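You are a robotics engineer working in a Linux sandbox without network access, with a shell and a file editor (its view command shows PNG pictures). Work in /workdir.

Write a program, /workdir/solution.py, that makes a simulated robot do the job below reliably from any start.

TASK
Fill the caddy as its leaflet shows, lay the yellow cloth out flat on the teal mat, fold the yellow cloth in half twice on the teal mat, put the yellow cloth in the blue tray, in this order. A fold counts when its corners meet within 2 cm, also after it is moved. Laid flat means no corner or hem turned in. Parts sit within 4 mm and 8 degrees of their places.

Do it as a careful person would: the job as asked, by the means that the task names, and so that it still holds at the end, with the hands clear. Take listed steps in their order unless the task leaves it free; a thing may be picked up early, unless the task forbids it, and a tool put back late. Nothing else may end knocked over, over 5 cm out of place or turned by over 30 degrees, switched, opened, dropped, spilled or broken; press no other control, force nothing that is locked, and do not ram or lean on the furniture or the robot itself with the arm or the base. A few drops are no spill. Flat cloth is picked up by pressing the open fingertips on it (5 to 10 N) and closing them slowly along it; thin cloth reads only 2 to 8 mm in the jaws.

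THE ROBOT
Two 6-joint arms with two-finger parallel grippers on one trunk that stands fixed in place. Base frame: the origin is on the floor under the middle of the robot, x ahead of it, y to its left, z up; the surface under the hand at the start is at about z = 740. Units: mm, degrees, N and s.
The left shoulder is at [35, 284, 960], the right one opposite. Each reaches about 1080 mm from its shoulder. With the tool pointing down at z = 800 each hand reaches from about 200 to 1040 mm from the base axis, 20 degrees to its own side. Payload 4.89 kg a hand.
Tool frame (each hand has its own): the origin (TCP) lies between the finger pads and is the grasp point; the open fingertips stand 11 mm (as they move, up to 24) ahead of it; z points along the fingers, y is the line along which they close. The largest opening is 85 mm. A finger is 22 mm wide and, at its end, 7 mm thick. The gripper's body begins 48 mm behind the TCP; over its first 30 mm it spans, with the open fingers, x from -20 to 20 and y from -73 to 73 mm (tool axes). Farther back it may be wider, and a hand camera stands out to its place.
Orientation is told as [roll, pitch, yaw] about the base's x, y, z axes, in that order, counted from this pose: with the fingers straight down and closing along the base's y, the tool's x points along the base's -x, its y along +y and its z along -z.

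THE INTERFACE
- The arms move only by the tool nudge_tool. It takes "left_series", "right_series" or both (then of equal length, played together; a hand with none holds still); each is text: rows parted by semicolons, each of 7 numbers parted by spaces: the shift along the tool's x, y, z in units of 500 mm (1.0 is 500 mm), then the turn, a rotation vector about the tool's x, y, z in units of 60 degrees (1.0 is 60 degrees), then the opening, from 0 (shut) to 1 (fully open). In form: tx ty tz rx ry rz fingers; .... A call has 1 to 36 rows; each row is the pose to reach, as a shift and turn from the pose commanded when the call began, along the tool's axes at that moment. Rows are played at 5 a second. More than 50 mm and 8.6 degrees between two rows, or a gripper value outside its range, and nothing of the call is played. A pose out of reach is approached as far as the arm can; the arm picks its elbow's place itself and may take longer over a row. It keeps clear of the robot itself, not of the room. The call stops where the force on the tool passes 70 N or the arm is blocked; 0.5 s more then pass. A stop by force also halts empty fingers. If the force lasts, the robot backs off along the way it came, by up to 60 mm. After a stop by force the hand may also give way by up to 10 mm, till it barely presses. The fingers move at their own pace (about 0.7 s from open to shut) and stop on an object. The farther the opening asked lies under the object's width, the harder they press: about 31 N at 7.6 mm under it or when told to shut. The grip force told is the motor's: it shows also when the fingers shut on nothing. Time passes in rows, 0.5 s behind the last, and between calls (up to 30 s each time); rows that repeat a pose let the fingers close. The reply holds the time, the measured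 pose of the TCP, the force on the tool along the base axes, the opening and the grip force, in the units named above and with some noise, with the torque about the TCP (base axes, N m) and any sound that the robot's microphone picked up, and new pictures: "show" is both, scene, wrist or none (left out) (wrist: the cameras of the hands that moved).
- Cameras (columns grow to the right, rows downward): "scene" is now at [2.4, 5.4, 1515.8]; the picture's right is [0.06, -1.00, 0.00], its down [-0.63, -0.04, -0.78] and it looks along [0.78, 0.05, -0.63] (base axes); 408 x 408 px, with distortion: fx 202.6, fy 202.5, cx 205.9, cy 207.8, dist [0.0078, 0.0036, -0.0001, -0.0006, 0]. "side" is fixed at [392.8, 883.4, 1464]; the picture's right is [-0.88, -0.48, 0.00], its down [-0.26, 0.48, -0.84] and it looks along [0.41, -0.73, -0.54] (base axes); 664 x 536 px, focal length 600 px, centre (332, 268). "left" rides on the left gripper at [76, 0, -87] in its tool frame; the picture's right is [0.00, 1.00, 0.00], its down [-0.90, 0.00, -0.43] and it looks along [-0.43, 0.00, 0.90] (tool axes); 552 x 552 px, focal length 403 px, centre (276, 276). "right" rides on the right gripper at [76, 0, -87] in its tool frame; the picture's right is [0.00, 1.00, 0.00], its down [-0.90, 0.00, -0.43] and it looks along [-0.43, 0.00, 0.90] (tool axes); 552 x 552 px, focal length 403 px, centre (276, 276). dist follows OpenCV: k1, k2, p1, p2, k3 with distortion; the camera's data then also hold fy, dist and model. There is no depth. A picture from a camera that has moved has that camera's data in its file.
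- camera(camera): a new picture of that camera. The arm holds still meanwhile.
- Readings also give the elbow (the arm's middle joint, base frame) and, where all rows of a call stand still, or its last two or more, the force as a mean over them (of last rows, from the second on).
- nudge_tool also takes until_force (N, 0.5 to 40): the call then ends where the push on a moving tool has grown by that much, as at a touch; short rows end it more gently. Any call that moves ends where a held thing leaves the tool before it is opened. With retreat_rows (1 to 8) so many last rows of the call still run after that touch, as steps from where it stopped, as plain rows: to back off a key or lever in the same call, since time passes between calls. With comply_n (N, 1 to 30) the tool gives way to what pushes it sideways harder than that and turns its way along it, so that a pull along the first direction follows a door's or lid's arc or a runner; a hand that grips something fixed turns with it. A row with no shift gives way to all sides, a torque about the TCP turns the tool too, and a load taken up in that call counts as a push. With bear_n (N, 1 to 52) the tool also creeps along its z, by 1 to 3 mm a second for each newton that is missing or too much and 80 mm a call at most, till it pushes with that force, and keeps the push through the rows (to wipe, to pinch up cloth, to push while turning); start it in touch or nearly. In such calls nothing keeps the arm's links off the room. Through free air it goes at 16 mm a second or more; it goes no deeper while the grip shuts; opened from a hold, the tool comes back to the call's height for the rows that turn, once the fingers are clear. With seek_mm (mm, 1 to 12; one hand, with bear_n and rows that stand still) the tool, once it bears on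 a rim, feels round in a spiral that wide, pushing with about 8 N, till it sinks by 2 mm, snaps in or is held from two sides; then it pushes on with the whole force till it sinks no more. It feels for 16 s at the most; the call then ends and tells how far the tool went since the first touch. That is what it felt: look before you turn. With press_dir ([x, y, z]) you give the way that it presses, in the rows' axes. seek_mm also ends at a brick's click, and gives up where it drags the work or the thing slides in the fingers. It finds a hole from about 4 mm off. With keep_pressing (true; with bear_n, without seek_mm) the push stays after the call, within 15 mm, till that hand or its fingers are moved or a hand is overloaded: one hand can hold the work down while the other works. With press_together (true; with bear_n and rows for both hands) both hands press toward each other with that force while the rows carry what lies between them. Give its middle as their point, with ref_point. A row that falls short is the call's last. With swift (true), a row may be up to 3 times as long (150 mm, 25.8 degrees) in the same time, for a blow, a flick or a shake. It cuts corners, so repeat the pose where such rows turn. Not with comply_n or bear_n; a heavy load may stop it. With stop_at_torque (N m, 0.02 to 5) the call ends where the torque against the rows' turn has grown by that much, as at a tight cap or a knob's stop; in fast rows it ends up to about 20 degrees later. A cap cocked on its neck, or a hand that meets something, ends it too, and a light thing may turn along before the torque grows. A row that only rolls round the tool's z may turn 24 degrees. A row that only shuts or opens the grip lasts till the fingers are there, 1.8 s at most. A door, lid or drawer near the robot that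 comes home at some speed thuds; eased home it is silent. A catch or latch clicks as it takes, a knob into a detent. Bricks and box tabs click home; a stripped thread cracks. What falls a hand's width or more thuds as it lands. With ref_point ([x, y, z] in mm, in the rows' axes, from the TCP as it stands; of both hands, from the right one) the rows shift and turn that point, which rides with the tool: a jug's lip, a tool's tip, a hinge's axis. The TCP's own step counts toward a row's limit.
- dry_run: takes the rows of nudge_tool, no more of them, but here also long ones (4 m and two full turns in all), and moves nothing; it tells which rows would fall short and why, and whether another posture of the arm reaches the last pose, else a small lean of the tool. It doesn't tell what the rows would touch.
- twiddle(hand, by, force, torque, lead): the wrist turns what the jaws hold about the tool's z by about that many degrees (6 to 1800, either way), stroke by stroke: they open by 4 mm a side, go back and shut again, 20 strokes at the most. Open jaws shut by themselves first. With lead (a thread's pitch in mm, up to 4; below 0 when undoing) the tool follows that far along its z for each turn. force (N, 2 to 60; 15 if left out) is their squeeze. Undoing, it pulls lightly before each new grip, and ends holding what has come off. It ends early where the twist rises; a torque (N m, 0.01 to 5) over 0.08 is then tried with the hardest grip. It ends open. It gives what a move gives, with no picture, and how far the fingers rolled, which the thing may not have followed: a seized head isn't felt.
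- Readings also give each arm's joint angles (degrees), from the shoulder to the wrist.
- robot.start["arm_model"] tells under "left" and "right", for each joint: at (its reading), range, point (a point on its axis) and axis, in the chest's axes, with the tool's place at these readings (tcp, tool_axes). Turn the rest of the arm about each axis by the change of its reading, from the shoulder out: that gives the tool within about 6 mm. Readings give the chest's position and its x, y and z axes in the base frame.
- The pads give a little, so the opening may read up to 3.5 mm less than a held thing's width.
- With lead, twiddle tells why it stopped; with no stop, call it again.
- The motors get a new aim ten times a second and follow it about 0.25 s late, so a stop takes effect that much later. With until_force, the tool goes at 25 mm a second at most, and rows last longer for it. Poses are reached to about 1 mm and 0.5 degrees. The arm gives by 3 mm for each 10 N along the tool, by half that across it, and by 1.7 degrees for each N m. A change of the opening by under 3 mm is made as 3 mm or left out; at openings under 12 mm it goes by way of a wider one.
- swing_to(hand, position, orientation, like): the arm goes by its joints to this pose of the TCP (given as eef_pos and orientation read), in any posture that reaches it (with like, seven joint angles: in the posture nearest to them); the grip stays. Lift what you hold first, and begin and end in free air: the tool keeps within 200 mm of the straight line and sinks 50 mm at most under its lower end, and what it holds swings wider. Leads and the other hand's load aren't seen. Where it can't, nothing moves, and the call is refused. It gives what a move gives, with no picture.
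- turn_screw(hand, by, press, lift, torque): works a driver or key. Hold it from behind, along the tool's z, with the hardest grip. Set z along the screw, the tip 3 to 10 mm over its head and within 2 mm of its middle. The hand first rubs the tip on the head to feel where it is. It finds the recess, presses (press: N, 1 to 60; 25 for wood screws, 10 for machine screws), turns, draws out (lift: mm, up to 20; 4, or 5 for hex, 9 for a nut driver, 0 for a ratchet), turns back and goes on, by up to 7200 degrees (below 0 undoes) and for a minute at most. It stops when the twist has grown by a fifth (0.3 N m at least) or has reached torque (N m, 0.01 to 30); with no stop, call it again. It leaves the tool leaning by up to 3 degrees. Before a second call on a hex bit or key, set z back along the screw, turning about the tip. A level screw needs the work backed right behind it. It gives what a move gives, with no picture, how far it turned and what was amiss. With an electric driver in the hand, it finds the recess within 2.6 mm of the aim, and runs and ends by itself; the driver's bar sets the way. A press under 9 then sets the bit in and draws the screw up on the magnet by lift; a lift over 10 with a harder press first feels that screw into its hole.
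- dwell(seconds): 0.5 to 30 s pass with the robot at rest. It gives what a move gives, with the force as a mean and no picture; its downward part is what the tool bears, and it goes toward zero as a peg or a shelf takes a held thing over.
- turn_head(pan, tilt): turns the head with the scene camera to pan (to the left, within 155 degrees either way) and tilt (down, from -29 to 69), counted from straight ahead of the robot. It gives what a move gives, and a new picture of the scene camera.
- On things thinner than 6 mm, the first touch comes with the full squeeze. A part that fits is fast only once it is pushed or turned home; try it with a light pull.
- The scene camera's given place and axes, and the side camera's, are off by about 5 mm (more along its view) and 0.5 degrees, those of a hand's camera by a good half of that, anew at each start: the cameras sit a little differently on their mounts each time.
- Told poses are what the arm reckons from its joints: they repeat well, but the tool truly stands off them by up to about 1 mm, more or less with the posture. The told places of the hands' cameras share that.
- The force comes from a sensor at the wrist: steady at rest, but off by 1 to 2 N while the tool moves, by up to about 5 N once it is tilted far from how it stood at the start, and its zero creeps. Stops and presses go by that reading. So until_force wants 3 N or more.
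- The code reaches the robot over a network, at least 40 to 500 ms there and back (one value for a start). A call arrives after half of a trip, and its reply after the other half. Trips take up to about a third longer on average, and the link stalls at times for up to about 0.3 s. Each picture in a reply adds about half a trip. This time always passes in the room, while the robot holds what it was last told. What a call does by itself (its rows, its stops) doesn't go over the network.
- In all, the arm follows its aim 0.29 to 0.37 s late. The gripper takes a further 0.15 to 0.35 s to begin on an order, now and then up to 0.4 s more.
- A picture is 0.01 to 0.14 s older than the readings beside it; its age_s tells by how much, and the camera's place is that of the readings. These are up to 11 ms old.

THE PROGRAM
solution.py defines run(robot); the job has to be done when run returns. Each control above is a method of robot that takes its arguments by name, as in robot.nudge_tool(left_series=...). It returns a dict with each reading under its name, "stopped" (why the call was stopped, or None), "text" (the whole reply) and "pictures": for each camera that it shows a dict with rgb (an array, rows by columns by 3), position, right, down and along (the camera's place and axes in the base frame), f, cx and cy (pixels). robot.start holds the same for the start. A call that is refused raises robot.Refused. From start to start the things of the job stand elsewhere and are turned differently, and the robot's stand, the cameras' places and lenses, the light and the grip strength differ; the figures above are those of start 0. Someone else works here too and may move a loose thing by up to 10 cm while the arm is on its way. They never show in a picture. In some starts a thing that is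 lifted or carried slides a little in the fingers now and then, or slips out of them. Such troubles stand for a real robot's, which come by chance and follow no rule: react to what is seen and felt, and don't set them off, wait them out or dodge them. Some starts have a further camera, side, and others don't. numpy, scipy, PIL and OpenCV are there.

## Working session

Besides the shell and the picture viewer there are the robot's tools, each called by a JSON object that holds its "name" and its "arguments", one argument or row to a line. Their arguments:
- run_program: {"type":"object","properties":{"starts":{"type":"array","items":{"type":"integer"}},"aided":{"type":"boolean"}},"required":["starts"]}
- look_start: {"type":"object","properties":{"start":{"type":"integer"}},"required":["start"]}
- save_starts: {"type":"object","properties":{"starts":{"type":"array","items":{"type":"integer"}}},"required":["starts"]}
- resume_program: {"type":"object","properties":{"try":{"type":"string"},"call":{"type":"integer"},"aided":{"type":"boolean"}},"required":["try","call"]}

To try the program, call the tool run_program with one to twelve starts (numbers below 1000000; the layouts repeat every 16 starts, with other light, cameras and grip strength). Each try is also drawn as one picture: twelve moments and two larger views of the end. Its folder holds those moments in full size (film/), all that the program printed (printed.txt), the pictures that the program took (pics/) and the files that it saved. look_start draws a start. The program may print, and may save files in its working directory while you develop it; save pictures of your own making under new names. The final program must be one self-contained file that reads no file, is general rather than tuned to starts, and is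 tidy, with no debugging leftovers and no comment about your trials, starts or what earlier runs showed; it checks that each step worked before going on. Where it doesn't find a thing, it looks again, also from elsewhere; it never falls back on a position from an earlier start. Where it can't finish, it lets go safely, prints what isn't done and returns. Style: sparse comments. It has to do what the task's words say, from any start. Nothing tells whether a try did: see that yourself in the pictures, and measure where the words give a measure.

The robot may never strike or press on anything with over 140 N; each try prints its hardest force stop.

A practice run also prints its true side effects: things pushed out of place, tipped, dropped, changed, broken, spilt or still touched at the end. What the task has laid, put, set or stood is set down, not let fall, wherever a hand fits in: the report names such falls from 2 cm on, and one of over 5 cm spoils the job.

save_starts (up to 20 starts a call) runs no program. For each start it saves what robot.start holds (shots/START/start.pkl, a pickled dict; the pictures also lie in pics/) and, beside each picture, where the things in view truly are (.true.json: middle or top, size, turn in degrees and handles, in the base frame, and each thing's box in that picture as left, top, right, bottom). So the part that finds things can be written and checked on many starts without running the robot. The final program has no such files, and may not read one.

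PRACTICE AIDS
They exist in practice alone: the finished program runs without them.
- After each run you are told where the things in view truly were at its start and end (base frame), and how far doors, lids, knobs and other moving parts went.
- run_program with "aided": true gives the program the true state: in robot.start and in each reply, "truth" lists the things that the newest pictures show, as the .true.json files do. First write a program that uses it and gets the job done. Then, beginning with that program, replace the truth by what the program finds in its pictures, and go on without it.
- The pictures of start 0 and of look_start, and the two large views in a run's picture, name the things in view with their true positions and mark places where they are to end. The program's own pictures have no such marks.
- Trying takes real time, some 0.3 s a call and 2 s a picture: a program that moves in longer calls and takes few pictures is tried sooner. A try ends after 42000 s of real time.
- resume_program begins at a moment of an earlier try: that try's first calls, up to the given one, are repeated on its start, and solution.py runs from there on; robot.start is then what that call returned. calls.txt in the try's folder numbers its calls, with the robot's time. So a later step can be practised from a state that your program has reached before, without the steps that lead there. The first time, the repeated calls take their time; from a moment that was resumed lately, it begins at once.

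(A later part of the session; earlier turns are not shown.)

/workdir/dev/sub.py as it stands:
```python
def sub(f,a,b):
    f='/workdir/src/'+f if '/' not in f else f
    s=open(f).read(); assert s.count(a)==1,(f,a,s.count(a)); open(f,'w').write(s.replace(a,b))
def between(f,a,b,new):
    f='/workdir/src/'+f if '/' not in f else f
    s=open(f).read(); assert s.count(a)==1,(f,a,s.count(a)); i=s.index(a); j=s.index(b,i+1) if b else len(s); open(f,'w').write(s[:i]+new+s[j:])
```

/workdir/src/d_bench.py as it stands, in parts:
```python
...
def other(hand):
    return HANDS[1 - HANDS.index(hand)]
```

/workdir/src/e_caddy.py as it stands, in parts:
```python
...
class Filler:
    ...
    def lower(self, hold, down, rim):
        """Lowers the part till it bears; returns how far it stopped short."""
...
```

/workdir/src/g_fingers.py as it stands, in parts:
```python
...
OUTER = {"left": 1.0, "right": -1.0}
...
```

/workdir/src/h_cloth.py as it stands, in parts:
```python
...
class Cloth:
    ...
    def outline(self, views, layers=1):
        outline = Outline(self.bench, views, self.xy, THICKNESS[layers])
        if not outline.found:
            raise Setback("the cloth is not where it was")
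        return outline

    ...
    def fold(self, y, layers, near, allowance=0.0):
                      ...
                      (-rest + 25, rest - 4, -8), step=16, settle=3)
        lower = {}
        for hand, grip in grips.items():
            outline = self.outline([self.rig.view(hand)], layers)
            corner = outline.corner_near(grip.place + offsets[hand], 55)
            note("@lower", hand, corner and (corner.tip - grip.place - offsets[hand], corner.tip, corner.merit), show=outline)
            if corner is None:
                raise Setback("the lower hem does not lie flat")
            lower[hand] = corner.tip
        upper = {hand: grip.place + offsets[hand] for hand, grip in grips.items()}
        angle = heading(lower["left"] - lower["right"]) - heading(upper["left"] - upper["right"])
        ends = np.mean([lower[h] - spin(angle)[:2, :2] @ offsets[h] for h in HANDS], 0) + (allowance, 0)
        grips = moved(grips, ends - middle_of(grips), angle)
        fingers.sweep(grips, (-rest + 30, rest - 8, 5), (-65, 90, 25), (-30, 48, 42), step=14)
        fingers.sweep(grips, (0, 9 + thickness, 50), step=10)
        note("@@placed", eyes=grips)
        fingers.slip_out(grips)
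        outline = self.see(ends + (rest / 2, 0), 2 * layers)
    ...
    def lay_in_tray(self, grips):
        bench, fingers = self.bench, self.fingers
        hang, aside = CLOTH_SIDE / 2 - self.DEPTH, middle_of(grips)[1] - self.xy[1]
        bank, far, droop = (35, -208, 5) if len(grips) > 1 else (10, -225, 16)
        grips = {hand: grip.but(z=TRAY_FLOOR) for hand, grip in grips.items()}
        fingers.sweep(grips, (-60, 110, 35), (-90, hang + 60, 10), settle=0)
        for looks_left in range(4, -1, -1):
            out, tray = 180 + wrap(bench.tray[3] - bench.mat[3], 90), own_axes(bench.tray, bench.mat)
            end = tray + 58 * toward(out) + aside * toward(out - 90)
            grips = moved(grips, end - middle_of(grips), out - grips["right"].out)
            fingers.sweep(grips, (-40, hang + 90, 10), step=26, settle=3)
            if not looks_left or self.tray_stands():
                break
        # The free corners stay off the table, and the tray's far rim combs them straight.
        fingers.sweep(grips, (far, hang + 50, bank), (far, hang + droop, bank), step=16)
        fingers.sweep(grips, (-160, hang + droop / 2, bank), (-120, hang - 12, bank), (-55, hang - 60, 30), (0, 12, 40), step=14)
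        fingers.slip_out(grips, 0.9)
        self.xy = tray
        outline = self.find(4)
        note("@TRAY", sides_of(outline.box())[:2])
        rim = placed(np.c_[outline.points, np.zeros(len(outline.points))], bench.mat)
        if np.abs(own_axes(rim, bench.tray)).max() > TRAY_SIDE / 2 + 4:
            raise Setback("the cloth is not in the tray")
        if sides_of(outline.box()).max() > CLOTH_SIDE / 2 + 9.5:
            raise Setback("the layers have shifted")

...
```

```bash
cd /workdir/dev && python3 - <<'E'
from sub import *
sub('h_cloth.py','''            lower[hand] = corner.tip
''','''            # One layer may stand out sideways beyond the corner of the other.
            beside = outline.points[(np.abs(outline.points - corner.tip - (20, 0)) < (20, 15)).all(1), 1] - corner.tip[1]
            lower[hand] = corner.tip + (0, OUTER[hand] * np.max(OUTER[hand] * beside - 1, initial=0) * (layers > 1))
''')
sub('h_cloth.py','CLOTH_SIDE / 2 + 9.5:','CLOTH_SIDE / 2 + 6.5:')
E
grep -n "MOULD\b\|TILT_X\|def by_wells" ../src/*.py | cut -c1-170; sed -n '/^def by_wells/,/^$/p;/^def mould/,/^$/p' ../src/b_view.py; sed -n '/^MOULD = /,+4p' ../src/b_view.py; sed -n '/    def colour/,/^class Shape/p' ../src/b_view.py | head -32
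```

```text
../src/b_view.py:127:X, Y, Z, YAW, TILT_X, TILT_Y = np.eye(6)
../src/b_view.py:378:MOULD = Shape([("purple", 1.0, sheet_of(90, 36, 16)), ("purple", -0.7, oblong(116, 61, 16))],
../src/b_view.py:383:def by_wells(view, where):
../src/e_caddy.py:35:            self.shape, self.seat, self.rim = MOULD, at(MOULD_SEAT, CADDY_FLOOR), 6.0
../src/e_caddy.py:247:                    where = shape.fit(views, where, shape.free + [Z, TILT_X, TILT_Y], (12, 7, 4, 2), firm=0.3)
def by_wells(view, where):
    """How well the mould's shell-shaped wells fit the picture about here, and where and which way round they put it."""
    found = []
    for shape, way, along in itertools.product(WELLS, (0, 180), (0, -5, 5)):
        start = where + way * YAW + np.r_[along * toward(where[3]), 0, 0, 0, 0]
        fitted = shape.fit([view], start, [X, Y, YAW], (5, 3, 2), firm=0.3)
        weights, seen, offset = shape.measure(view, fitted, 3)[3:]
        astray = offset * norm(view.place - where[:3]) / view.focal[0]
        found.append(((weights * np.exp(-(astray / 0.6) ** 2)).sum() / max(seen.sum(), 1), fitted))
    return max(found, key=lambda pair: pair[0])

MOULD = Shape([("purple", 1.0, sheet_of(90, 36, 16)), ("purple", -0.7, oblong(116, 61, 16))],
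              [outline(oblong(100.5, 45.2, 16, 72), (-1, 1, -0.2), oblong(102, 47, 1, 72))], period=180)
WELLS = [Shape([], [outline(well(x, size), (1, 0, 1)) for x in (-31, 0, 31)]) for size in (1.0, 1.05, 1.1)]


    def colour(self, name):
        """How much each pixel is of this colour, from 0 to 1."""
        if not self.maps:
            hue, saturation, value = cv2.split(cv2.cvtColor(self.smooth / 255, cv2.COLOR_RGB2HSV))
            for key, (middle, width, least) in HUES.items():
                self.maps[key] = (ramp(np.abs(wrap(hue - middle)), width + 4, width - 4)
                                  * ramp(saturation, least - 0.06, least + 0.06) * ramp(value, 0.1, 0.18))
            red, green, blue = cv2.split(self.smooth)
            self.maps["yellow"] = (ramp((np.minimum(red, green) - blue) / (red + green + blue + 30), 0.07, 0.13)
                                   * ramp(green / (red + 1), 0.66, 0.72))
            plain = ramp(saturation, 0.26, 0.18)
            self.maps["white"] = plain * ramp(value, 0.52, 0.64)
            self.maps["pale"] = ramp(saturation, 0.34, 0.22) * ramp(value, 0.2, 0.3)
            self.maps["grey"] = plain * ramp(value, 0.6, 0.5)
            self.maps["shade"] = self.maps["pale"] * ramp(value, 0.72, 0.55)
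            self.maps["black"] = ramp(value, 0.36, 0.27) * ramp(saturation, 0.6, 0.4)
            slope = np.hypot(*np.gradient(cv2.GaussianBlur(self.smooth[..., :2].mean(2), (0, 0), 0.8)))
            self.maps["edge"] = ramp(cv2.dilate(slope, np.ones((3, 3))), 1.5, 6.0)
        return self.maps[name]

    def shows(self, name, points):
        """The mean of a colour over those of the points that are in sight, and their share."""
        pixels = self.project(points)
        seen = self.sample(self.clear, pixels) > 0.9
        return float(self.sample(self.colour(name), pixels)[seen].mean()) if seen.any() else 0.0, seen.mean()


# ---------------------------------------------------------------- fitting known shapes

X, Y, Z, YAW, TILT_X, TILT_Y = np.eye(6)
```

```bash
cd /workdir; ls; wc -l src/*.py; cat dev/clean.py; ls dev
```

```text
__pycache__
dev
log.txt
out
pics
runs
shots
solution.py
src
start0
   141 src/a_base.py
   419 src/b_view.py
   131 src/c_rig.py
   222 src/d_bench.py
   550 src/e_caddy.py
   110 src/f_outline.py
   205 src/g_fingers.py
   454 src/h_cloth.py
    19 src/i_run.py
  2251 total
import ast,glob,re
s=''.join(open(f).read() for f in sorted(glob.glob('/workdir/src/[a-z]_*.py')))
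t=ast.parse(s); L=s.split('\n'); kill=set()
for n in ast.walk(t):
    if isinstance(n,ast.Expr) and isinstance(n.value,ast.Call) and getattr(n.value.func,'id','')=='note': kill|=set(range(n.lineno-1,n.end_lineno))
s='\n'.join(l for i,l in enumerate(L) if i not in kill)
L=s.split('\n')
for n in ast.walk(ast.parse(s)):
    if isinstance(n,ast.ExceptHandler) and n.name and not any(isinstance(m,ast.Name) and m.id==n.name for m in ast.walk(n)):
        L[n.lineno-1]=L[n.lineno-1].replace(' as '+n.name,'')
s='\n'.join(L); s=re.sub(r'\n{4,}','\n\n\n',s)
open('/workdir/solution.py','w').write(s); t=ast.parse(s)
print(len(s.split('\n')),'lines; longest',max(map(len,s.split('\n'))),'; >130:',sum(len(l)>130 for l in s.split('\n')))
for f in ast.walk(t):
    if isinstance(f,ast.FunctionDef):
        st={n.id for n in ast.walk(f) if isinstance(n,ast.Name) and isinstance(n.ctx,ast.Store)}|{a.arg for a in f.args.args}|{h.name for h in ast.walk(f) if isinstance(h,ast.ExceptHandler) and h.name}
        ld={n.id for n in ast.walk(f) if isinstance(n,ast.Name) and isinstance(n.ctx,ast.Load)}
        u=st-ld-{'_','self'}
        if u: print('unused in',f.name,u)
names=[n.name for n in ast.walk(t) if isinstance(n,(ast.FunctionDef,ast.ClassDef))]+[x.id for n in t.body if isinstance(n,ast.Assign) for g in n.targets for x in ast.walk(g) if isinstance(x,ast.Name)]
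names+=[n.attr for n in ast.walk(t) if isinstance(n,ast.Attribute) and isinstance(n.ctx,ast.Store)]
print('never used:',{n for n in names if len(re.findall(r'\b'+n+r'\b',s))<2 and not n.startswith('__')}, 'note' in re.findall(r'\bnote\b(?=\()',s))
__pycache__
build.sh
cl.py
clean.py
f_all.py
f_common.py
f_data.py
f_drop.py
f_fill.py
f_lay.py
f_prim.py
f_relay.py
f_res.py
f_slip.py
f_spin.py
f_tray.py
f_tray2.py
f_twice.py
f_x.py
f_y.py
f_z.py
fstat.py
hovers.py
lg.sh
meas.py
meas2.py
meas3.py
mock.py
odd.py
old
osheet.py
reach.py
round.py
sh.py
short.py
show.py
sl.py
sstat.py
stack.py
sub.py
t_cup.py
t_det.py
t_far.py
t_held.py
t_held2.py
t_held3.py
t_held4.py
t_held5.py
t_lie.py
t_lie2.py
t_lie3.py
t_lie4.py
t_low.py
t_m12.py
t_m41.py
t_mould.py
t_mould2.py
t_mould3.py
t_neg.py
t_plan.py
t_ref.py
t_rodroom.py
t_round.py
t_route.py
tab.py
util.py
v.py
```

```bash
cd /workdir; python3 dev/clean.py; cat src/a_base.py src/b_view.py
```

```text
2208 lines; longest 131 ; >130: 1
never used: set() False
"""Fills the pouring caddy, then spreads the yellow cloth, folds it twice and lays it in the tray."""
import contextlib
import copy
import functools
import itertools
from typing import NamedTuple

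import cv2
import numpy as np
from scipy import ndimage
from scipy.optimize import least_squares
from scipy.spatial.transform import Rotation

UP = np.array([0.0, 0.0, 1.0])
TOOL_DOWN = np.diag([-1.0, 1.0, -1.0])
HANDS = ("left", "right")


class Trouble(Exception):
    """A step that cannot be finished."""


class Setback(Exception):
    """A step on the cloth that went wrong and can be begun again."""


# ---------------------------------------------------------------- geometry

def norm(v):
    return float(np.linalg.norm(v))


def unit(v):
    return np.asarray(v, float) / max(norm(v), 1e-9)


def wrap(angle, period=360.0):
    return (angle + period / 2) % period - period / 2


def heading(v):
    return float(np.degrees(np.arctan2(v[1], v[0])))


def toward(angle):
    return np.array([np.cos(np.radians(angle)), np.sin(np.radians(angle))])


def left_of(v):
    return np.array([-v[1], v[0]])


def at(xy, z):
    return np.array([xy[0], xy[1], z], float)


def turn(axis, angle):
    return Rotation.from_rotvec(unit(axis) * np.radians(angle)).as_matrix()


def spin(angle):
    c, s = toward(angle)
    return np.array([[c, -s, 0.0], [s, c, 0.0], [0.0, 0.0, 1.0]])


def pose_of(position, yaw=0.0, lean=0.0, bank=0.0):
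    """A tool pose. A positive lean points the fingers along yaw, away from the hand's camera."""
    return np.array([*position, yaw, lean, bank], float)


def axes_of(pose):
    return Rotation.from_euler("xyz", [pose[5], -pose[4], pose[3]], degrees=True).as_matrix() @ TOOL_DOWN


def pose_with(position, axes):
    ahead, aside, up = (axes @ TOOL_DOWN).T
    return pose_of(position, heading(ahead), heading([norm(ahead[:2]), ahead[2]]), heading([up[2], aside[2]]))


def shifted(pose, shift):
    return np.r_[pose[:3] + np.asarray(shift, float), pose[3:]]


def backed(pose, by):
    return shifted(pose, -by * axes_of(pose)[:, 2])


def at_height(pose, z):
    return np.r_[pose[:2], z, pose[3:]]


def stand(xy, z, yaw=0.0):
    """Where a thing is: the middle of its foot, its yaw, and its tilt about the base's x and y."""
    return np.array([xy[0], xy[1], z, yaw, 0.0, 0.0], float)


def tilt_of(where):
    return Rotation.from_rotvec([where[4], where[5], 0.0], degrees=True).as_matrix()


def pointing(foot, axis):
    """Where a round thing is whose axis points this way. Its yaw is the way it leans."""
    tilt = heading([axis[2], norm(axis[:2])])
    return np.r_[foot, heading(axis), tilt * left_of(toward(heading(axis)))]


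def placed(points, where):
    return np.asarray(points, float) @ (tilt_of(where) @ spin(where[3])).T + where[:3]


def own_axes(points, where):
    return (np.asarray(points, float)[..., :2] - where[:2]) @ spin(where[3])[:2, :2]


def circle(radius, z, n=36, centre=(0.0, 0.0)):
    a = np.arange(n) * 2 * np.pi / n
    return np.c_[centre[0] + radius * np.cos(a), centre[1] + radius * np.sin(a), np.full(n, float(z))]


def oblong(length, width, z, n=48, power=4.0, centre=(0.0, 0.0)):
    a = (np.arange(n) + 0.5) * 2 * np.pi / n
    c, s = np.cos(a) * length ** 0.7, np.sin(a) * width ** 0.7
    k = (np.abs(2 * c / length) ** power + np.abs(2 * s / width) ** power) ** (-1 / power)
    return np.c_[centre[0] + c * k, centre[1] + s * k, np.full(n, float(z))]


def rectangle(length, width, z, n=1, margin=0.0):
    corners = np.array([[1, 1], [-1, 1], [-1, -1], [1, -1], [1, 1]]) * [length / 2, width / 2]
    shares = np.linspace(margin, 1 - margin, n, endpoint=margin > 0)[:, None]
    xy = np.vstack([a + shares * (b - a) for a, b in zip(corners, corners[1:])])
    return np.c_[xy, np.full(len(xy), float(z))]


def disc(inner, outer, z):
    return np.vstack([circle(r, z, int(2 * r) + 4) for r in np.linspace(inner, outer, int((outer - inner) / 3) + 2)])


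def sheet_of(length, width, z, n=14):
    x, y = np.meshgrid(np.linspace(-0.5, 0.5, n) * length, np.linspace(-0.5, 0.5, n) * width)
    return np.c_[x.ravel(), y.ravel(), np.full(n * n, float(z))]


# ---------------------------------------------------------------- the gripper's shape

WIDE = 85.0
CAMERA = np.array([76.0, 0.0, -87.0])
CAMERA_TILT = 25.5
CAMERA_AXES = turn([0, 1, 0], -CAMERA_TILT) @ spin(90.0)


def tip_ahead(gap):
    """How far the fingertips stand ahead of the TCP."""
    return 24.4 - 57 * (1 - np.sqrt(1 - ((gap / 2 - 5) / 58.5) ** 2))


def gripper_blocks(gap):
    """Corner points, in tool axes, of the convex pieces of the fingers and the body."""
    tip, face = tip_ahead(gap), gap / 2
    pad = [(11, face, tip), (11, face + 7, tip), (11, face, tip - 38), (11, face + 14, tip - 38)]
    link = [(14, face - 1, tip - 39), (14, face + 16, tip - 30), (19, face + 27, tip - 56),
            (19, 0.45 * face + 54, -80), (19, 5, -90)]
    body = [(20, -2, -50), (20, 30, -50), (34, -2, -84), (20, 36, -84)]
    return [np.array([(x * sx, y * sy, z) for x, y, z in piece for sx in (-1, 1)], float)
            for piece in (pad, link, body) for sy in (-1, 1)]


# ---------------------------------------------------------------- pictures

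HUES = {"teal": (178, 18, 0.35), "blue": (215, 16, 0.4), "purple": (296, 22, 0.4),
        "pink": (344, 18, 0.22), "wood": (31, 13, 0.38)}


def ramp(value, low, high):
    return np.clip((value - low) / (high - low), 0.0, 1.0)


def white_gains(picture):
    """Gains that turn the table top a neutral light grey."""
    pixels = np.asarray(picture["rgb"], float).reshape(-1, 3)
    plain = pixels[(np.ptp(pixels, axis=1) < 0.2 * pixels.max(1)) & (pixels.max(1) > 125)]
    return 200.0 / np.median(plain, 0) if len(plain) > 500 else np.ones(3)


class View:
    """A picture with its camera. mount corrects the told place: a turn in degrees, then a shift."""

    def __init__(self, picture, gains=(1, 1, 1), mount=None, gap=None):
        self.rgb = np.asarray(picture["rgb"], np.float32) * np.asarray(gains, np.float32)
        u, _, v = np.linalg.svd(np.column_stack([picture[k] for k in ("right", "down", "along")]))
        self.told_axes, self.told_place = u @ v, np.array(picture["position"], float)
        self.focal = np.array([picture["f"], picture.get("fy", picture["f"])])
        self.centre = np.array([picture["cx"], picture["cy"]]) - 0.5
        self.remount(np.zeros(6) if mount is None else mount)
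        self.smooth = cv2.GaussianBlur(self.rgb, (0, 0), 0.8)
        self.clear = np.ones(self.rgb.shape[:2], np.float32)
        self.maps = {}
        if gap is not None:
            for block in gripper_blocks(gap):
                pixels = self.project((block - CAMERA) @ CAMERA_AXES @ self.told_axes.T + self.told_place)
                cv2.fillConvexPoly(self.clear, cv2.convexHull(pixels.astype(np.int32)), 0)
            self.clear = cv2.erode(self.clear, np.ones((25, 25) if mount is None else (9, 9)))

    def remount(self, mount):
        self.place = self.told_place + self.told_axes @ mount[3:]
        self.axes = self.told_axes @ Rotation.from_rotvec(mount[:3], degrees=True).as_matrix()

    def project(self, points):
        local = (np.asarray(points, float) - self.place) @ self.axes
        return local[..., :2] / np.maximum(local[..., 2:], 1.0) * self.focal + self.centre

    def sample(self, image, pixels):
        grid = np.clip(np.asarray(pixels, np.float32), -1e4, 1e4)
        if grid.ndim == 2:
            return self.sample(image, grid[None])[0]
        return cv2.remap(image, grid, None, cv2.INTER_LINEAR)

    def hide_beyond(self, a, b):
        """Takes out of sight what lies to the right of the line from a to b."""
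        normal = np.cross(a - self.place, b - self.place) @ self.axes
        rays = (np.dstack(np.indices(self.clear.shape)[::-1]) - self.centre) / self.focal
        self.clear *= rays @ normal[:2] + normal[2] < 0

    def cells(self, pixels):
        """The rows and columns nearest to these pixels, and whether they are in sight."""
        near = (pixels + 0.5).astype(np.int32)
        columns, rows = (np.clip(near[..., k], 0, self.clear.shape[1 - k] - 1) for k in (0, 1))
        return (rows, columns), self.clear[rows, columns] * (rows == near[..., 1]) * (columns == near[..., 0])

    def edge_distances(self):
        """For each of 12 slants, how far each pixel is from a sharp edge of that slant."""
        (dx, dy), soft = ([cv2.Sobel(cv2.GaussianBlur(self.rgb, (0, 0), blur), -1, k, 1 - k) for k in (1, 0)] for blur in (1.2, 3))
        edges = cv2.Canny(np.int16(8 * dx), np.int16(8 * dy), 80, 160, L2gradient=True) > 0
        edges &= np.hypot(dx, dy).max(2) > np.minimum(1.3 * np.hypot(*soft).max(2) + 2, 50)
        slant = np.degrees(np.arctan2((2 * dx * dy).sum(2), (dx * dx - dy * dy).sum(2))) / 2 + 90
        return np.array([cv2.distanceTransform(np.uint8(~edges | (np.abs(wrap(slant - a, 180)) > 17)), cv2.DIST_L2, 3)
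                         for a in range(0, 180, 15)])

    def colour(self, name):
        """How much each pixel is of this colour, from 0 to 1."""
        if not self.maps:
            hue, saturation, value = cv2.split(cv2.cvtColor(self.smooth / 255, cv2.COLOR_RGB2HSV))
            for key, (middle, width, least) in HUES.items():
                self.maps[key] = (ramp(np.abs(wrap(hue - middle)), width + 4, width - 4)
                                  * ramp(saturation, least - 0.06, least + 0.06) * ramp(value, 0.1, 0.18))
            red, green, blue = cv2.split(self.smooth)
            self.maps["yellow"] = (ramp((np.minimum(red, green) - blue) / (red + green + blue + 30), 0.07, 0.13)
                                   * ramp(green / (red + 1), 0.66, 0.72))
            plain = ramp(saturation, 0.26, 0.18)
            self.maps["white"] = plain * ramp(value, 0.52, 0.64)
            self.maps["pale"] = ramp(saturation, 0.34, 0.22) * ramp(value, 0.2, 0.3)
            self.maps["grey"] = plain * ramp(value, 0.6, 0.5)
            self.maps["shade"] = self.maps["pale"] * ramp(value, 0.72, 0.55)
            self.maps["black"] = ramp(value, 0.36, 0.27) * ramp(saturation, 0.6, 0.4)
            slope = np.hypot(*np.gradient(cv2.GaussianBlur(self.smooth[..., :2].mean(2), (0, 0), 0.8)))
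            self.maps["edge"] = ramp(cv2.dilate(slope, np.ones((3, 3))), 1.5, 6.0)
        return self.maps[name]

    def shows(self, name, points):
        """The mean of a colour over those of the points that are in sight, and their share."""
        pixels = self.project(points)
        seen = self.sample(self.clear, pixels) > 0.9
        return float(self.sample(self.colour(name), pixels)[seen].mean()) if seen.any() else 0.0, seen.mean()


# ---------------------------------------------------------------- fitting known shapes

X, Y, Z, YAW, TILT_X, TILT_Y = np.eye(6)


def outline(points, change, foot=None):
    """An edge, anticlockwise from above, with the colour change to its outer side and the foot of its wall."""
    along = np.roll(points, -1, 0) - np.roll(points, 1, 0)
    along /= np.linalg.norm(along, axis=1, keepdims=True)
    return np.hstack([points, points if foot is None else foot, along, np.tile(unit(change), (len(points), 1))])


def facing(edge, angle, within):
    """The stretch of an edge that lies toward this angle from the thing's middle."""
    return edge[np.abs(wrap(np.degrees(np.arctan2(edge[:, 1], edge[:, 0])) - angle)) <= within]


class Shape:
    """A thing's looks: patches (colour, weight, points at one height) to find it by, outlines to measure it by."""

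    def __init__(self, patches, outlines, period=None, cell=2.0):
        self.patches, self.cell = patches, cell
        self.top, self.foot, self.along, self.change = np.hsplit(np.vstack(outlines), 4)
        self.yaws = np.arange(0.0, period, 5.0) if period else [0.0]
        self.free = [X, Y, YAW] if period else [X, Y]

    def candidates(self, views, centre, span, allowed=None, count=3):
        """The places where the patches match best, each with a score of up to 1."""
        cell = self.cell
        margin = int(max(np.linalg.norm(p[:, :2], axis=1).max() for _, _, p in self.patches) / cell) + 2
        steps = np.arange(-int(span / cell) - margin, int(span / cell) + margin + 1) * cell
        ground = np.stack(np.meshgrid(centre[0] + steps, centre[1] + steps), -1)
        layers = []
        for name, weight, points in self.patches:
            places = np.dstack([ground, np.full(ground.shape[:2], centre[2] + points[0, 2])])
            pixels = [view.project(places) for view in views]
            total = sum(v.sample(v.colour(name) * v.clear, p) for v, p in zip(views, pixels))
            seen = sum(v.sample(v.clear, p) for v, p in zip(views, pixels))
            layers.append((weight * (total + 0.003) / (seen + 0.01)).astype(np.float32))
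        ground = ground[margin:-margin, margin:-margin]
        best, best_yaw = np.full(ground.shape[:2], -9.0), np.zeros(ground.shape[:2])
        for yaw in self.yaws:
            score = 0.0
            for layer, (_, _, points) in zip(layers, self.patches):
                kernel = np.zeros((2 * margin + 1,) * 2, np.float32)
                spots = np.rint((points @ spin(yaw).T)[:, :2] / cell).astype(int) + margin
                np.add.at(kernel, (spots[:, 1], spots[:, 0]), 1 / len(spots))
                score = score + cv2.matchTemplate(layer, kernel, cv2.TM_CCORR)
            best_yaw[score > best] = yaw
            best = np.maximum(best, score)
        if allowed is not None:
            best[~allowed(ground)] = -9.0
        for _ in range(count):
            k = np.unravel_index(np.argmax(best), best.shape)
            yield stand(ground[k], centre[2], best_yaw[k]), best[k] / sum(w for _, w, _ in self.patches if w > 0)
            best[np.linalg.norm(ground - ground[k], axis=2) < 6 * cell] = -9.0

    def measure(self, view, where, reach):
        """Finds each outline point's edge in the picture, at most reach pixels from where it is expected."""
        top = view.project(placed(self.top, where))
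        along = view.project(placed(self.top + self.along, where)) - top
        normals = along[:, ::-1] * [-1, 1] / np.maximum(np.linalg.norm(along, axis=1, keepdims=True), 1e-6)
        wall_seen = ((view.project(placed(self.foot, where)) - top) * normals).sum(1) > 0
        points = np.where(wall_seen[:, None], self.foot, self.top)
        pixels = view.project(placed(points, where))
        steps = np.arange(-reach - 1, reach + 1.1, 0.5)
        lines = pixels[:, None] + steps[:, None] * normals[:, None]
        colours = view.sample(view.smooth, lines)
        rise = colours[:, 2:] - colours[:, :-2]
        slope = np.where(self.change.any(1)[:, None], np.einsum("nkc,nc->nk", rise, self.change),
                         np.linalg.norm(rise, axis=2))
        peaks = (slope[:, 1:-1] >= slope[:, :-2]) & (slope[:, 1:-1] > slope[:, 2:])
        k = np.argmax(slope[:, 1:-1] * peaks * (1 - 0.5 * (steps[2:-2] / reach) ** 2), 1) + 1
        n = np.arange(len(k))
        before, peak, after = slope[n, k - 1], slope[n, k], slope[n, k + 1]
        offset = steps[k + 1] + 0.25 * np.clip((before - after) / np.minimum(before - 2 * peak + after, -1e-6), -1, 1)
        seen = view.sample(view.clear, lines).min(1) > 0.9
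        weights = seen * peaks[n, k - 1] * ramp(peak, 3.0, 25.0)
        return points, pixels + offset[:, None] * normals, normals, weights, seen, offset

    @staticmethod
    def errors(view, where, measured):
        points, spots, normals, weights = measured[:4]
        return ((view.project(placed(points, where)) - spots) * normals).sum(1) * np.sqrt(weights)

    def support(self, view, where):
        """The share of the outline in sight that lies on a clear edge, and the share that is in sight."""
        weights, seen, offset = self.measure(view, where, 3)[3:]
        return float(((np.abs(offset) < 1.5) & (weights > 0.1)).sum() / max(seen.sum(), 1)), float(seen.mean())

    def fit(self, views, where, free=None, reaches=(9, 5, 3, 2), firm=0.03):
        """Moves the shape along the free directions onto its edges; firm holds it to where it was."""
        free = np.array(self.free if free is None else free)
        step = np.zeros(len(free))
        for reach in reaches:
            measured = [self.measure(view, where + step @ free, reach) for view in views]

            def errors(x):
                e = np.concatenate([self.errors(v, where + x @ free, m) for v, m in zip(views, measured)]) * 4 / reach
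                return np.r_[np.sign(e) * np.sqrt(np.log1p(e * e)) * reach / 4, firm * x]

            step = least_squares(errors, step, ftol=1e-4).x
        return where + step @ free

    def calibrate(self, views, where, height_doubt):
        """How a hand's camera sits on its mount, from several views of this thing; also where the thing is."""
        doubt = np.array([0.4, 0.4, 0.4, 3.0, 3.0, 3.0, height_doubt])
        measured = [self.measure(v, self.fit([v], where, [X, Y, Z, YAW], (14, 9, 5, 3)), 3) for v in views]

        def errors(x):
            for view in views:
                view.remount(x[:6])
            own = [self.errors(view, stand(x[6:8], x[8], x[9]), m) for view, m in zip(views, measured)]
            return np.concatenate(own + [2.0 * np.r_[x[:6], x[8] - where[2]] / doubt])

        x = least_squares(errors, np.r_[np.zeros(6), where[:4]], loss="soft_l1", f_scale=1.5).x
        errors(x)
        return x[:6], stand(x[6:8], x[8], x[9])


# ---------------------------------------------------------------- the things of the job

DARKER, LIGHTER, ANY = (-1, -1, -1), (1, 1, 1), (0, 0, 0)
MAT_SIDE, MAT_HEIGHT, TRAY_SIDE, TRAY_FLOOR, TRAY_RIM, CADDY_FLOOR = 380.0, 2.0, 220.0, 4.0, 22.0, 12.0
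# how far behind the mat's middle the leaflet stands at the least
LEAFLET = 205.0
SIDES = {"pink": -1, "white": 1}
RINGS = {"pot": (86.0, -47.0, 20.5, 24.9, 21.0), "cup": (78.0, 42.0, 23.3, 27.7, 24.0), "rod": (24.0, 50.0, 4.9, 9.3, 44.0)}
MOULD_SEAT = (0.0, -47.0)
# length, radius at the foot, radius at the top
ROUND = {"pot": (41.0, 20.0, 21.0), "cup": (62.0, 22.0, 27.8), "rod": (110.0, 4.5, 4.5)}


def ring_points(colour):
    return np.vstack([circle((inner + outer) / 2, 22, 30, (SIDES[colour] * x, y))
                      for x, y, inner, outer, _ in (RINGS["pot"], RINGS["cup"])])


def well(x, size=1.0):
    a = np.arange(30) * 2 * np.pi / 30
    return np.c_[x + size * 13 * np.cos(a) * (1 + 0.19 * np.sin(a)), size * (16 * np.sin(a) - 0.5), np.full(30, 16.0)]


def pot_shape(colour):
    return Shape([(colour, 1.0, disc(0, 13, 41)), ("black", 1.0, disc(17, 19, 41)), ("black", -1.0, disc(0, 13, 41))],
                 [outline(circle(15.1, 41, 48), DARKER)])


def cup_shape(colour):
    inside = [("pink", 2.0, disc(0, 25, 62)), ("pink", -0.5, disc(32, 35, 62))] if colour == "pink" else [
        ("pale", 1.0, disc(0, 25, 62)), ("shade", 0.5, disc(0, 22, 62)), ("black", -1.0, disc(10, 25, 62)),
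        ("shade", -0.3, disc(32, 35, 62))]
    return Shape(inside + [("edge", 1.0, circle(27, 62, 60)), ("edge", -0.4, circle(20, 62, 40))],
                 [outline(circle(27.8, 62, 64), ANY, circle(22.0, 0.5, 64)),
                  outline(circle(26.2, 62, 64), LIGHTER)])


class Round:
    """The looks of a round part in any attitude. Its poses are rows of its middle and its axis."""

    def __init__(self, kind, colour):
        self.length, self.foot, self.top = ROUND[kind]
        self.colours = ["pink"] if colour == "pink" else ["white"] + ["pale"] * (3 if kind == "cup" else 1)
        self.random = np.random.default_rng(0)
        # share of the length, share of the radius, angle from the side that faces the camera
        wall = itertools.product((0.07, 0.3, 0.5, 0.66, 0.8, 0.93), [1.0], (-0.8, 0.0, 0.8))
        faces = itertools.product((0.0, 1.0), (0.45, 0.87), (0.0, 2.1, 4.2))
        self.spots = np.float32([s for s in (*wall, *faces) if kind != "pot" or not 0.1 < s[0] < 0.6]).T
        self.black = ((self.spots[:2] > 0.72).all(0) & (kind == "pot")).astype(int)

    def paints(self, view):
        return np.float32([sum(map(view.colour, self.colours)) / len(self.colours), view.colour("black") * self.black.any()])

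    def picture(self, view, poses):
        """The pixels of each pose's outline and spots, and how much of the surface in sight each spot stands for."""
        middle, axis = (np.float32(v @ view.axes)[:, None] for v in (poses[:, :3] - view.place, poses[:, 3:]))
        rise = -(middle * axis).sum(2)
        out = -middle - rise[..., None] * axis
        far = np.linalg.norm(out, axis=2) + 1e-3
        frame = np.concatenate([middle, axis, out / far[..., None], np.cross(axis, out) / far[..., None]], 1)

        def pixels(share, across, angle):
            radius = across * (self.foot + share * (self.top - self.foot))
            own = np.broadcast_arrays(1, (share - 0.5) * self.length, radius * np.cos(angle), radius * np.sin(angle))
            points = np.float32(np.stack(own, -1)) @ frame
            return points[..., :2] / np.maximum(points[..., 2:], 1) * np.float32(view.focal) + np.float32(view.centre)

        level = rise / self.length + 0.5
        side = np.arccos(np.clip((self.foot + level * (self.top - self.foot)) / far, -1, 1))
        u, side = np.broadcast_arrays(np.arange(0, 1, 0.1, np.float32), side)
        over, under = (2 * u * (np.pi * np.float32(beyond) - side) for beyond in (level > 1, level < 0))
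        rim = pixels(np.hstack([u, 1 + 0 * u, 1 - u, 0 * u]), 1, np.hstack([side, side + over, -side, -side - under]))
        share, across, angle = self.spots
        areas = np.where(across == 1, (np.cos(angle) - np.cos(side[:, :1])) * far, (4 * share - 2) * (level - share) * self.top)
        return rim, pixels(*self.spots), np.maximum(areas, 0)

    def match(self, views, poses, slack):
        """How well each pose fits the pictures, from 0 to 1, with edges up to slack pixels astray."""
        total = weight = 0.0
        for view in views:
            rim, spots, areas = self.picture(view, poses)
            steps = np.roll(rim, -1, 1) - rim
            slants = np.rint(np.arctan2(steps[..., 1], steps[..., 0]) * 12 / np.pi).astype(int) % 12
            (on_rim, seen), (on_spots, shown) = view.cells(rim + steps / 2), view.cells(spots)
            lengths, areas = np.hypot(steps[..., 0], steps[..., 1]), areas * shown
            close = np.maximum(1 - view.edge_distances[(slants, *on_rim)] / slack, 0)
            paint = (self.paints(view)[(self.black, *on_spots)] * areas).sum(1) / (areas.sum(1) + 1)
            total = total + (close * seen * lengths).sum(1) * (0.2 + 0.8 * ramp(paint, 0.3, 0.85))
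            weight = weight + ((0.8 * seen + 0.2) * lengths).sum(1)
        return total / weight

    def locate(self, views, centre, span, allowed):
        """The pose within span of centre that fits best, and how well: many guesses, narrowed down by stages."""
        random = self.random
        middles = centre + random.uniform((-span, -span, self.foot), (span, span, 85), (400000, 3))
        votes = 0
        for view in views:
            cells, seen = view.cells(view.project(middles))
            radius = self.top * view.focal[0] / np.linalg.norm(middles - view.place, axis=1)
            paint = cv2.dilate(self.paints(view).max(0), np.ones((int(self.top),) * 2))
            votes = votes + seen * np.where((paint[cells] > 0.55) & (view.edge_distances.min(0)[cells] < 1.2 * radius), 1, -0.2)
        middles = np.vstack([centre, middles[votes > 1.5][allowed(middles[votes > 1.5])]])
        axes = random.normal(size=(150000, 3))
        poses = np.c_[random.choice(middles, len(axes)), axes / np.linalg.norm(axes, axis=1, keepdims=True)]
        scores = np.concatenate([self.match(views, some, 14) for some in np.split(poses, 30)])
        for spread, count in zip(np.geomspace(4, 0.25, 26), np.geomspace(1200, 10, 26)):
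            poses = poses[np.argsort(-scores)[:int(count)], None]
            # Each pose is tried as it is, end for end, and at twelve poses nearby.
            jitter = random.normal(0, spread, (len(poses), 14, 7)) * (np.arange(14) > 1)[:, None]
            axes = poses[..., 3:] * np.where(np.arange(14) == 1, -1, 1)[:, None] + jitter[..., :3] * 1.5 / self.length
            axes /= np.linalg.norm(axes, axis=2, keepdims=True)
            middles = poses[..., :3] + 0.7 * jitter[..., 3:6] + jitter[..., 6:] * axes * self.length / self.top / 5
            tries = np.dstack([middles, axes])
            scores = self.match(views, tries.reshape(-1, 6), 3 + 2.5 * spread).reshape(-1, 14) * allowed(middles)
            poses, scores = tries[np.arange(len(tries)), scores.argmax(1)], scores.max(1)
        return poses[scores.argmax()], scores.max()


MAT = Shape([("teal", 1.0, sheet_of(360, 360, 0)), ("teal", 1.0, rectangle(366, 366, 0, 30)),
             ("teal", -1.0, rectangle(396, 396, 0, 30))],
            [outline(rectangle(MAT_SIDE, MAT_SIDE, MAT_HEIGHT, 40, 0.02), (1, 0.3, 0.3))], period=90, cell=5.0)
TRAY = Shape([("blue", 1.0, sheet_of(200, 200, TRAY_RIM)), ("blue", 1.0, rectangle(208, 208, TRAY_RIM, 20)),
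              ("blue", -1.0, rectangle(244, 244, TRAY_RIM, 20))],
             [outline(rectangle(TRAY_SIDE, TRAY_SIDE, TRAY_RIM - 1, 20, 0.1), (1, 0.3, -0.8),
                      rectangle(TRAY_SIDE - 2, TRAY_SIDE - 2, 1, 20, 0.1))], period=90, cell=4.0)
CADDY = Shape([("grey", 1.0, rectangle(218, 158, CADDY_FLOOR, 20)), ("grey", 1.0, sheet_of(200, 20, CADDY_FLOOR)),
               ("grey", -1.0, rectangle(250, 190, CADDY_FLOOR, 20)), ("pink", 1.0, ring_points("pink")),
               ("white", 0.5, ring_points("white")), ("purple", 1.0, oblong(109, 53, 14, centre=MOULD_SEAT))],
              [outline(circle(r, z, 36 if r > 10 else 16, (side * x, y)), change) for side in (-1, 1)
               for x, y, inner, outer, z in RINGS.values() for r, change in ((inner, LIGHTER), (outer, DARKER))],
              period=360, cell=2.5)
BLOCK = Shape([("wood", 1.0, sheet_of(92, 42, 35)), ("wood", -0.7, rectangle(116, 66, 35, 14))],
              [outline(rectangle(100, 50, 35, 20, 0.06), (0, 0.5, 1), rectangle(100, 50, 0, 20, 0.06))], period=180)
MOULD = Shape([("purple", 1.0, sheet_of(90, 36, 16)), ("purple", -0.7, oblong(116, 61, 16))],
              [outline(oblong(100.5, 45.2, 16, 72), (-1, 1, -0.2), oblong(102, 47, 1, 72))], period=180)
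WELLS = [Shape([], [outline(well(x, size), (1, 0, 1)) for x in (-31, 0, 31)]) for size in (1.0, 1.05, 1.1)]


def by_wells(view, where):
    """How well the mould's shell-shaped wells fit the picture about here, and where and which way round they put it."""
    found = []
    for shape, way, along in itertools.product(WELLS, (0, 180), (0, -5, 5)):
        start = where + way * YAW + np.r_[along * toward(where[3]), 0, 0, 0, 0]
        fitted = shape.fit([view], start, [X, Y, YAW], (5, 3, 2), firm=0.3)
        weights, seen, offset = shape.measure(view, fitted, 3)[3:]
        astray = offset * norm(view.place - where[:3]) / view.focal[0]
        found.append(((weights * np.exp(-(astray / 0.6) ** 2)).sum() / max(seen.sum(), 1), fitted))
    return max(found, key=lambda pair: pair[0])


def held_shape(kind, gap):
    """A part as the hand's camera sees it from the part's -x side."""
    if kind == "mould":
        rim = outline(oblong(101.7, 45.2, 15, 240), ANY, oblong(103.4, 47, 0, 240))
        edges = [outline(well(x) - 0.5 * UP, (1, 0, 1)) for x in (-31, 0, 31)] + [facing(rim, a, 12) for a in (0, 180)]
    elif kind == "pot":
        edges = [outline(circle(15.1, 41, 40), DARKER), facing(outline(circle(21, 29.5, 60), LIGHTER), 180, 60),
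                 facing(outline(circle(20, 0, 90), DARKER), 180, 50)]
    elif kind == "cup":
        squeezed = np.array([1.0, 1 - 0.015 * max(55 - gap, 0), 1.0])
        edges = [facing(outline(circle(26.3, 62, 90) * squeezed, LIGHTER), 180, 36),
                 facing(outline(circle(21.7, 0, 120) * squeezed, DARKER), 180, 44)]
    else:
        side = np.outer(np.arange(0, 30, 3), UP)
        edges = [facing(outline(circle(4.3, 0, 48), DARKER), 180, 50),
                 outline(side[::-1] + (0, 4.5, 0), DARKER)[1:-1], outline(side - (0, 4.5, 0), DARKER)[1:-1]]
    return Shape([], edges)


def ring_shape(kind):
    """The side of a ring that a part above it leaves in sight."""
    _, _, inner, outer, top = RINGS[kind]
    within, top = (180 if kind == "rod" else 70), top - CADDY_FLOOR
    return Shape([], [facing(outline(circle(inner, top, 72), LIGHTER), 180, within),
                      facing(outline(circle(outer, top, 72), DARKER), 180, within)])
```

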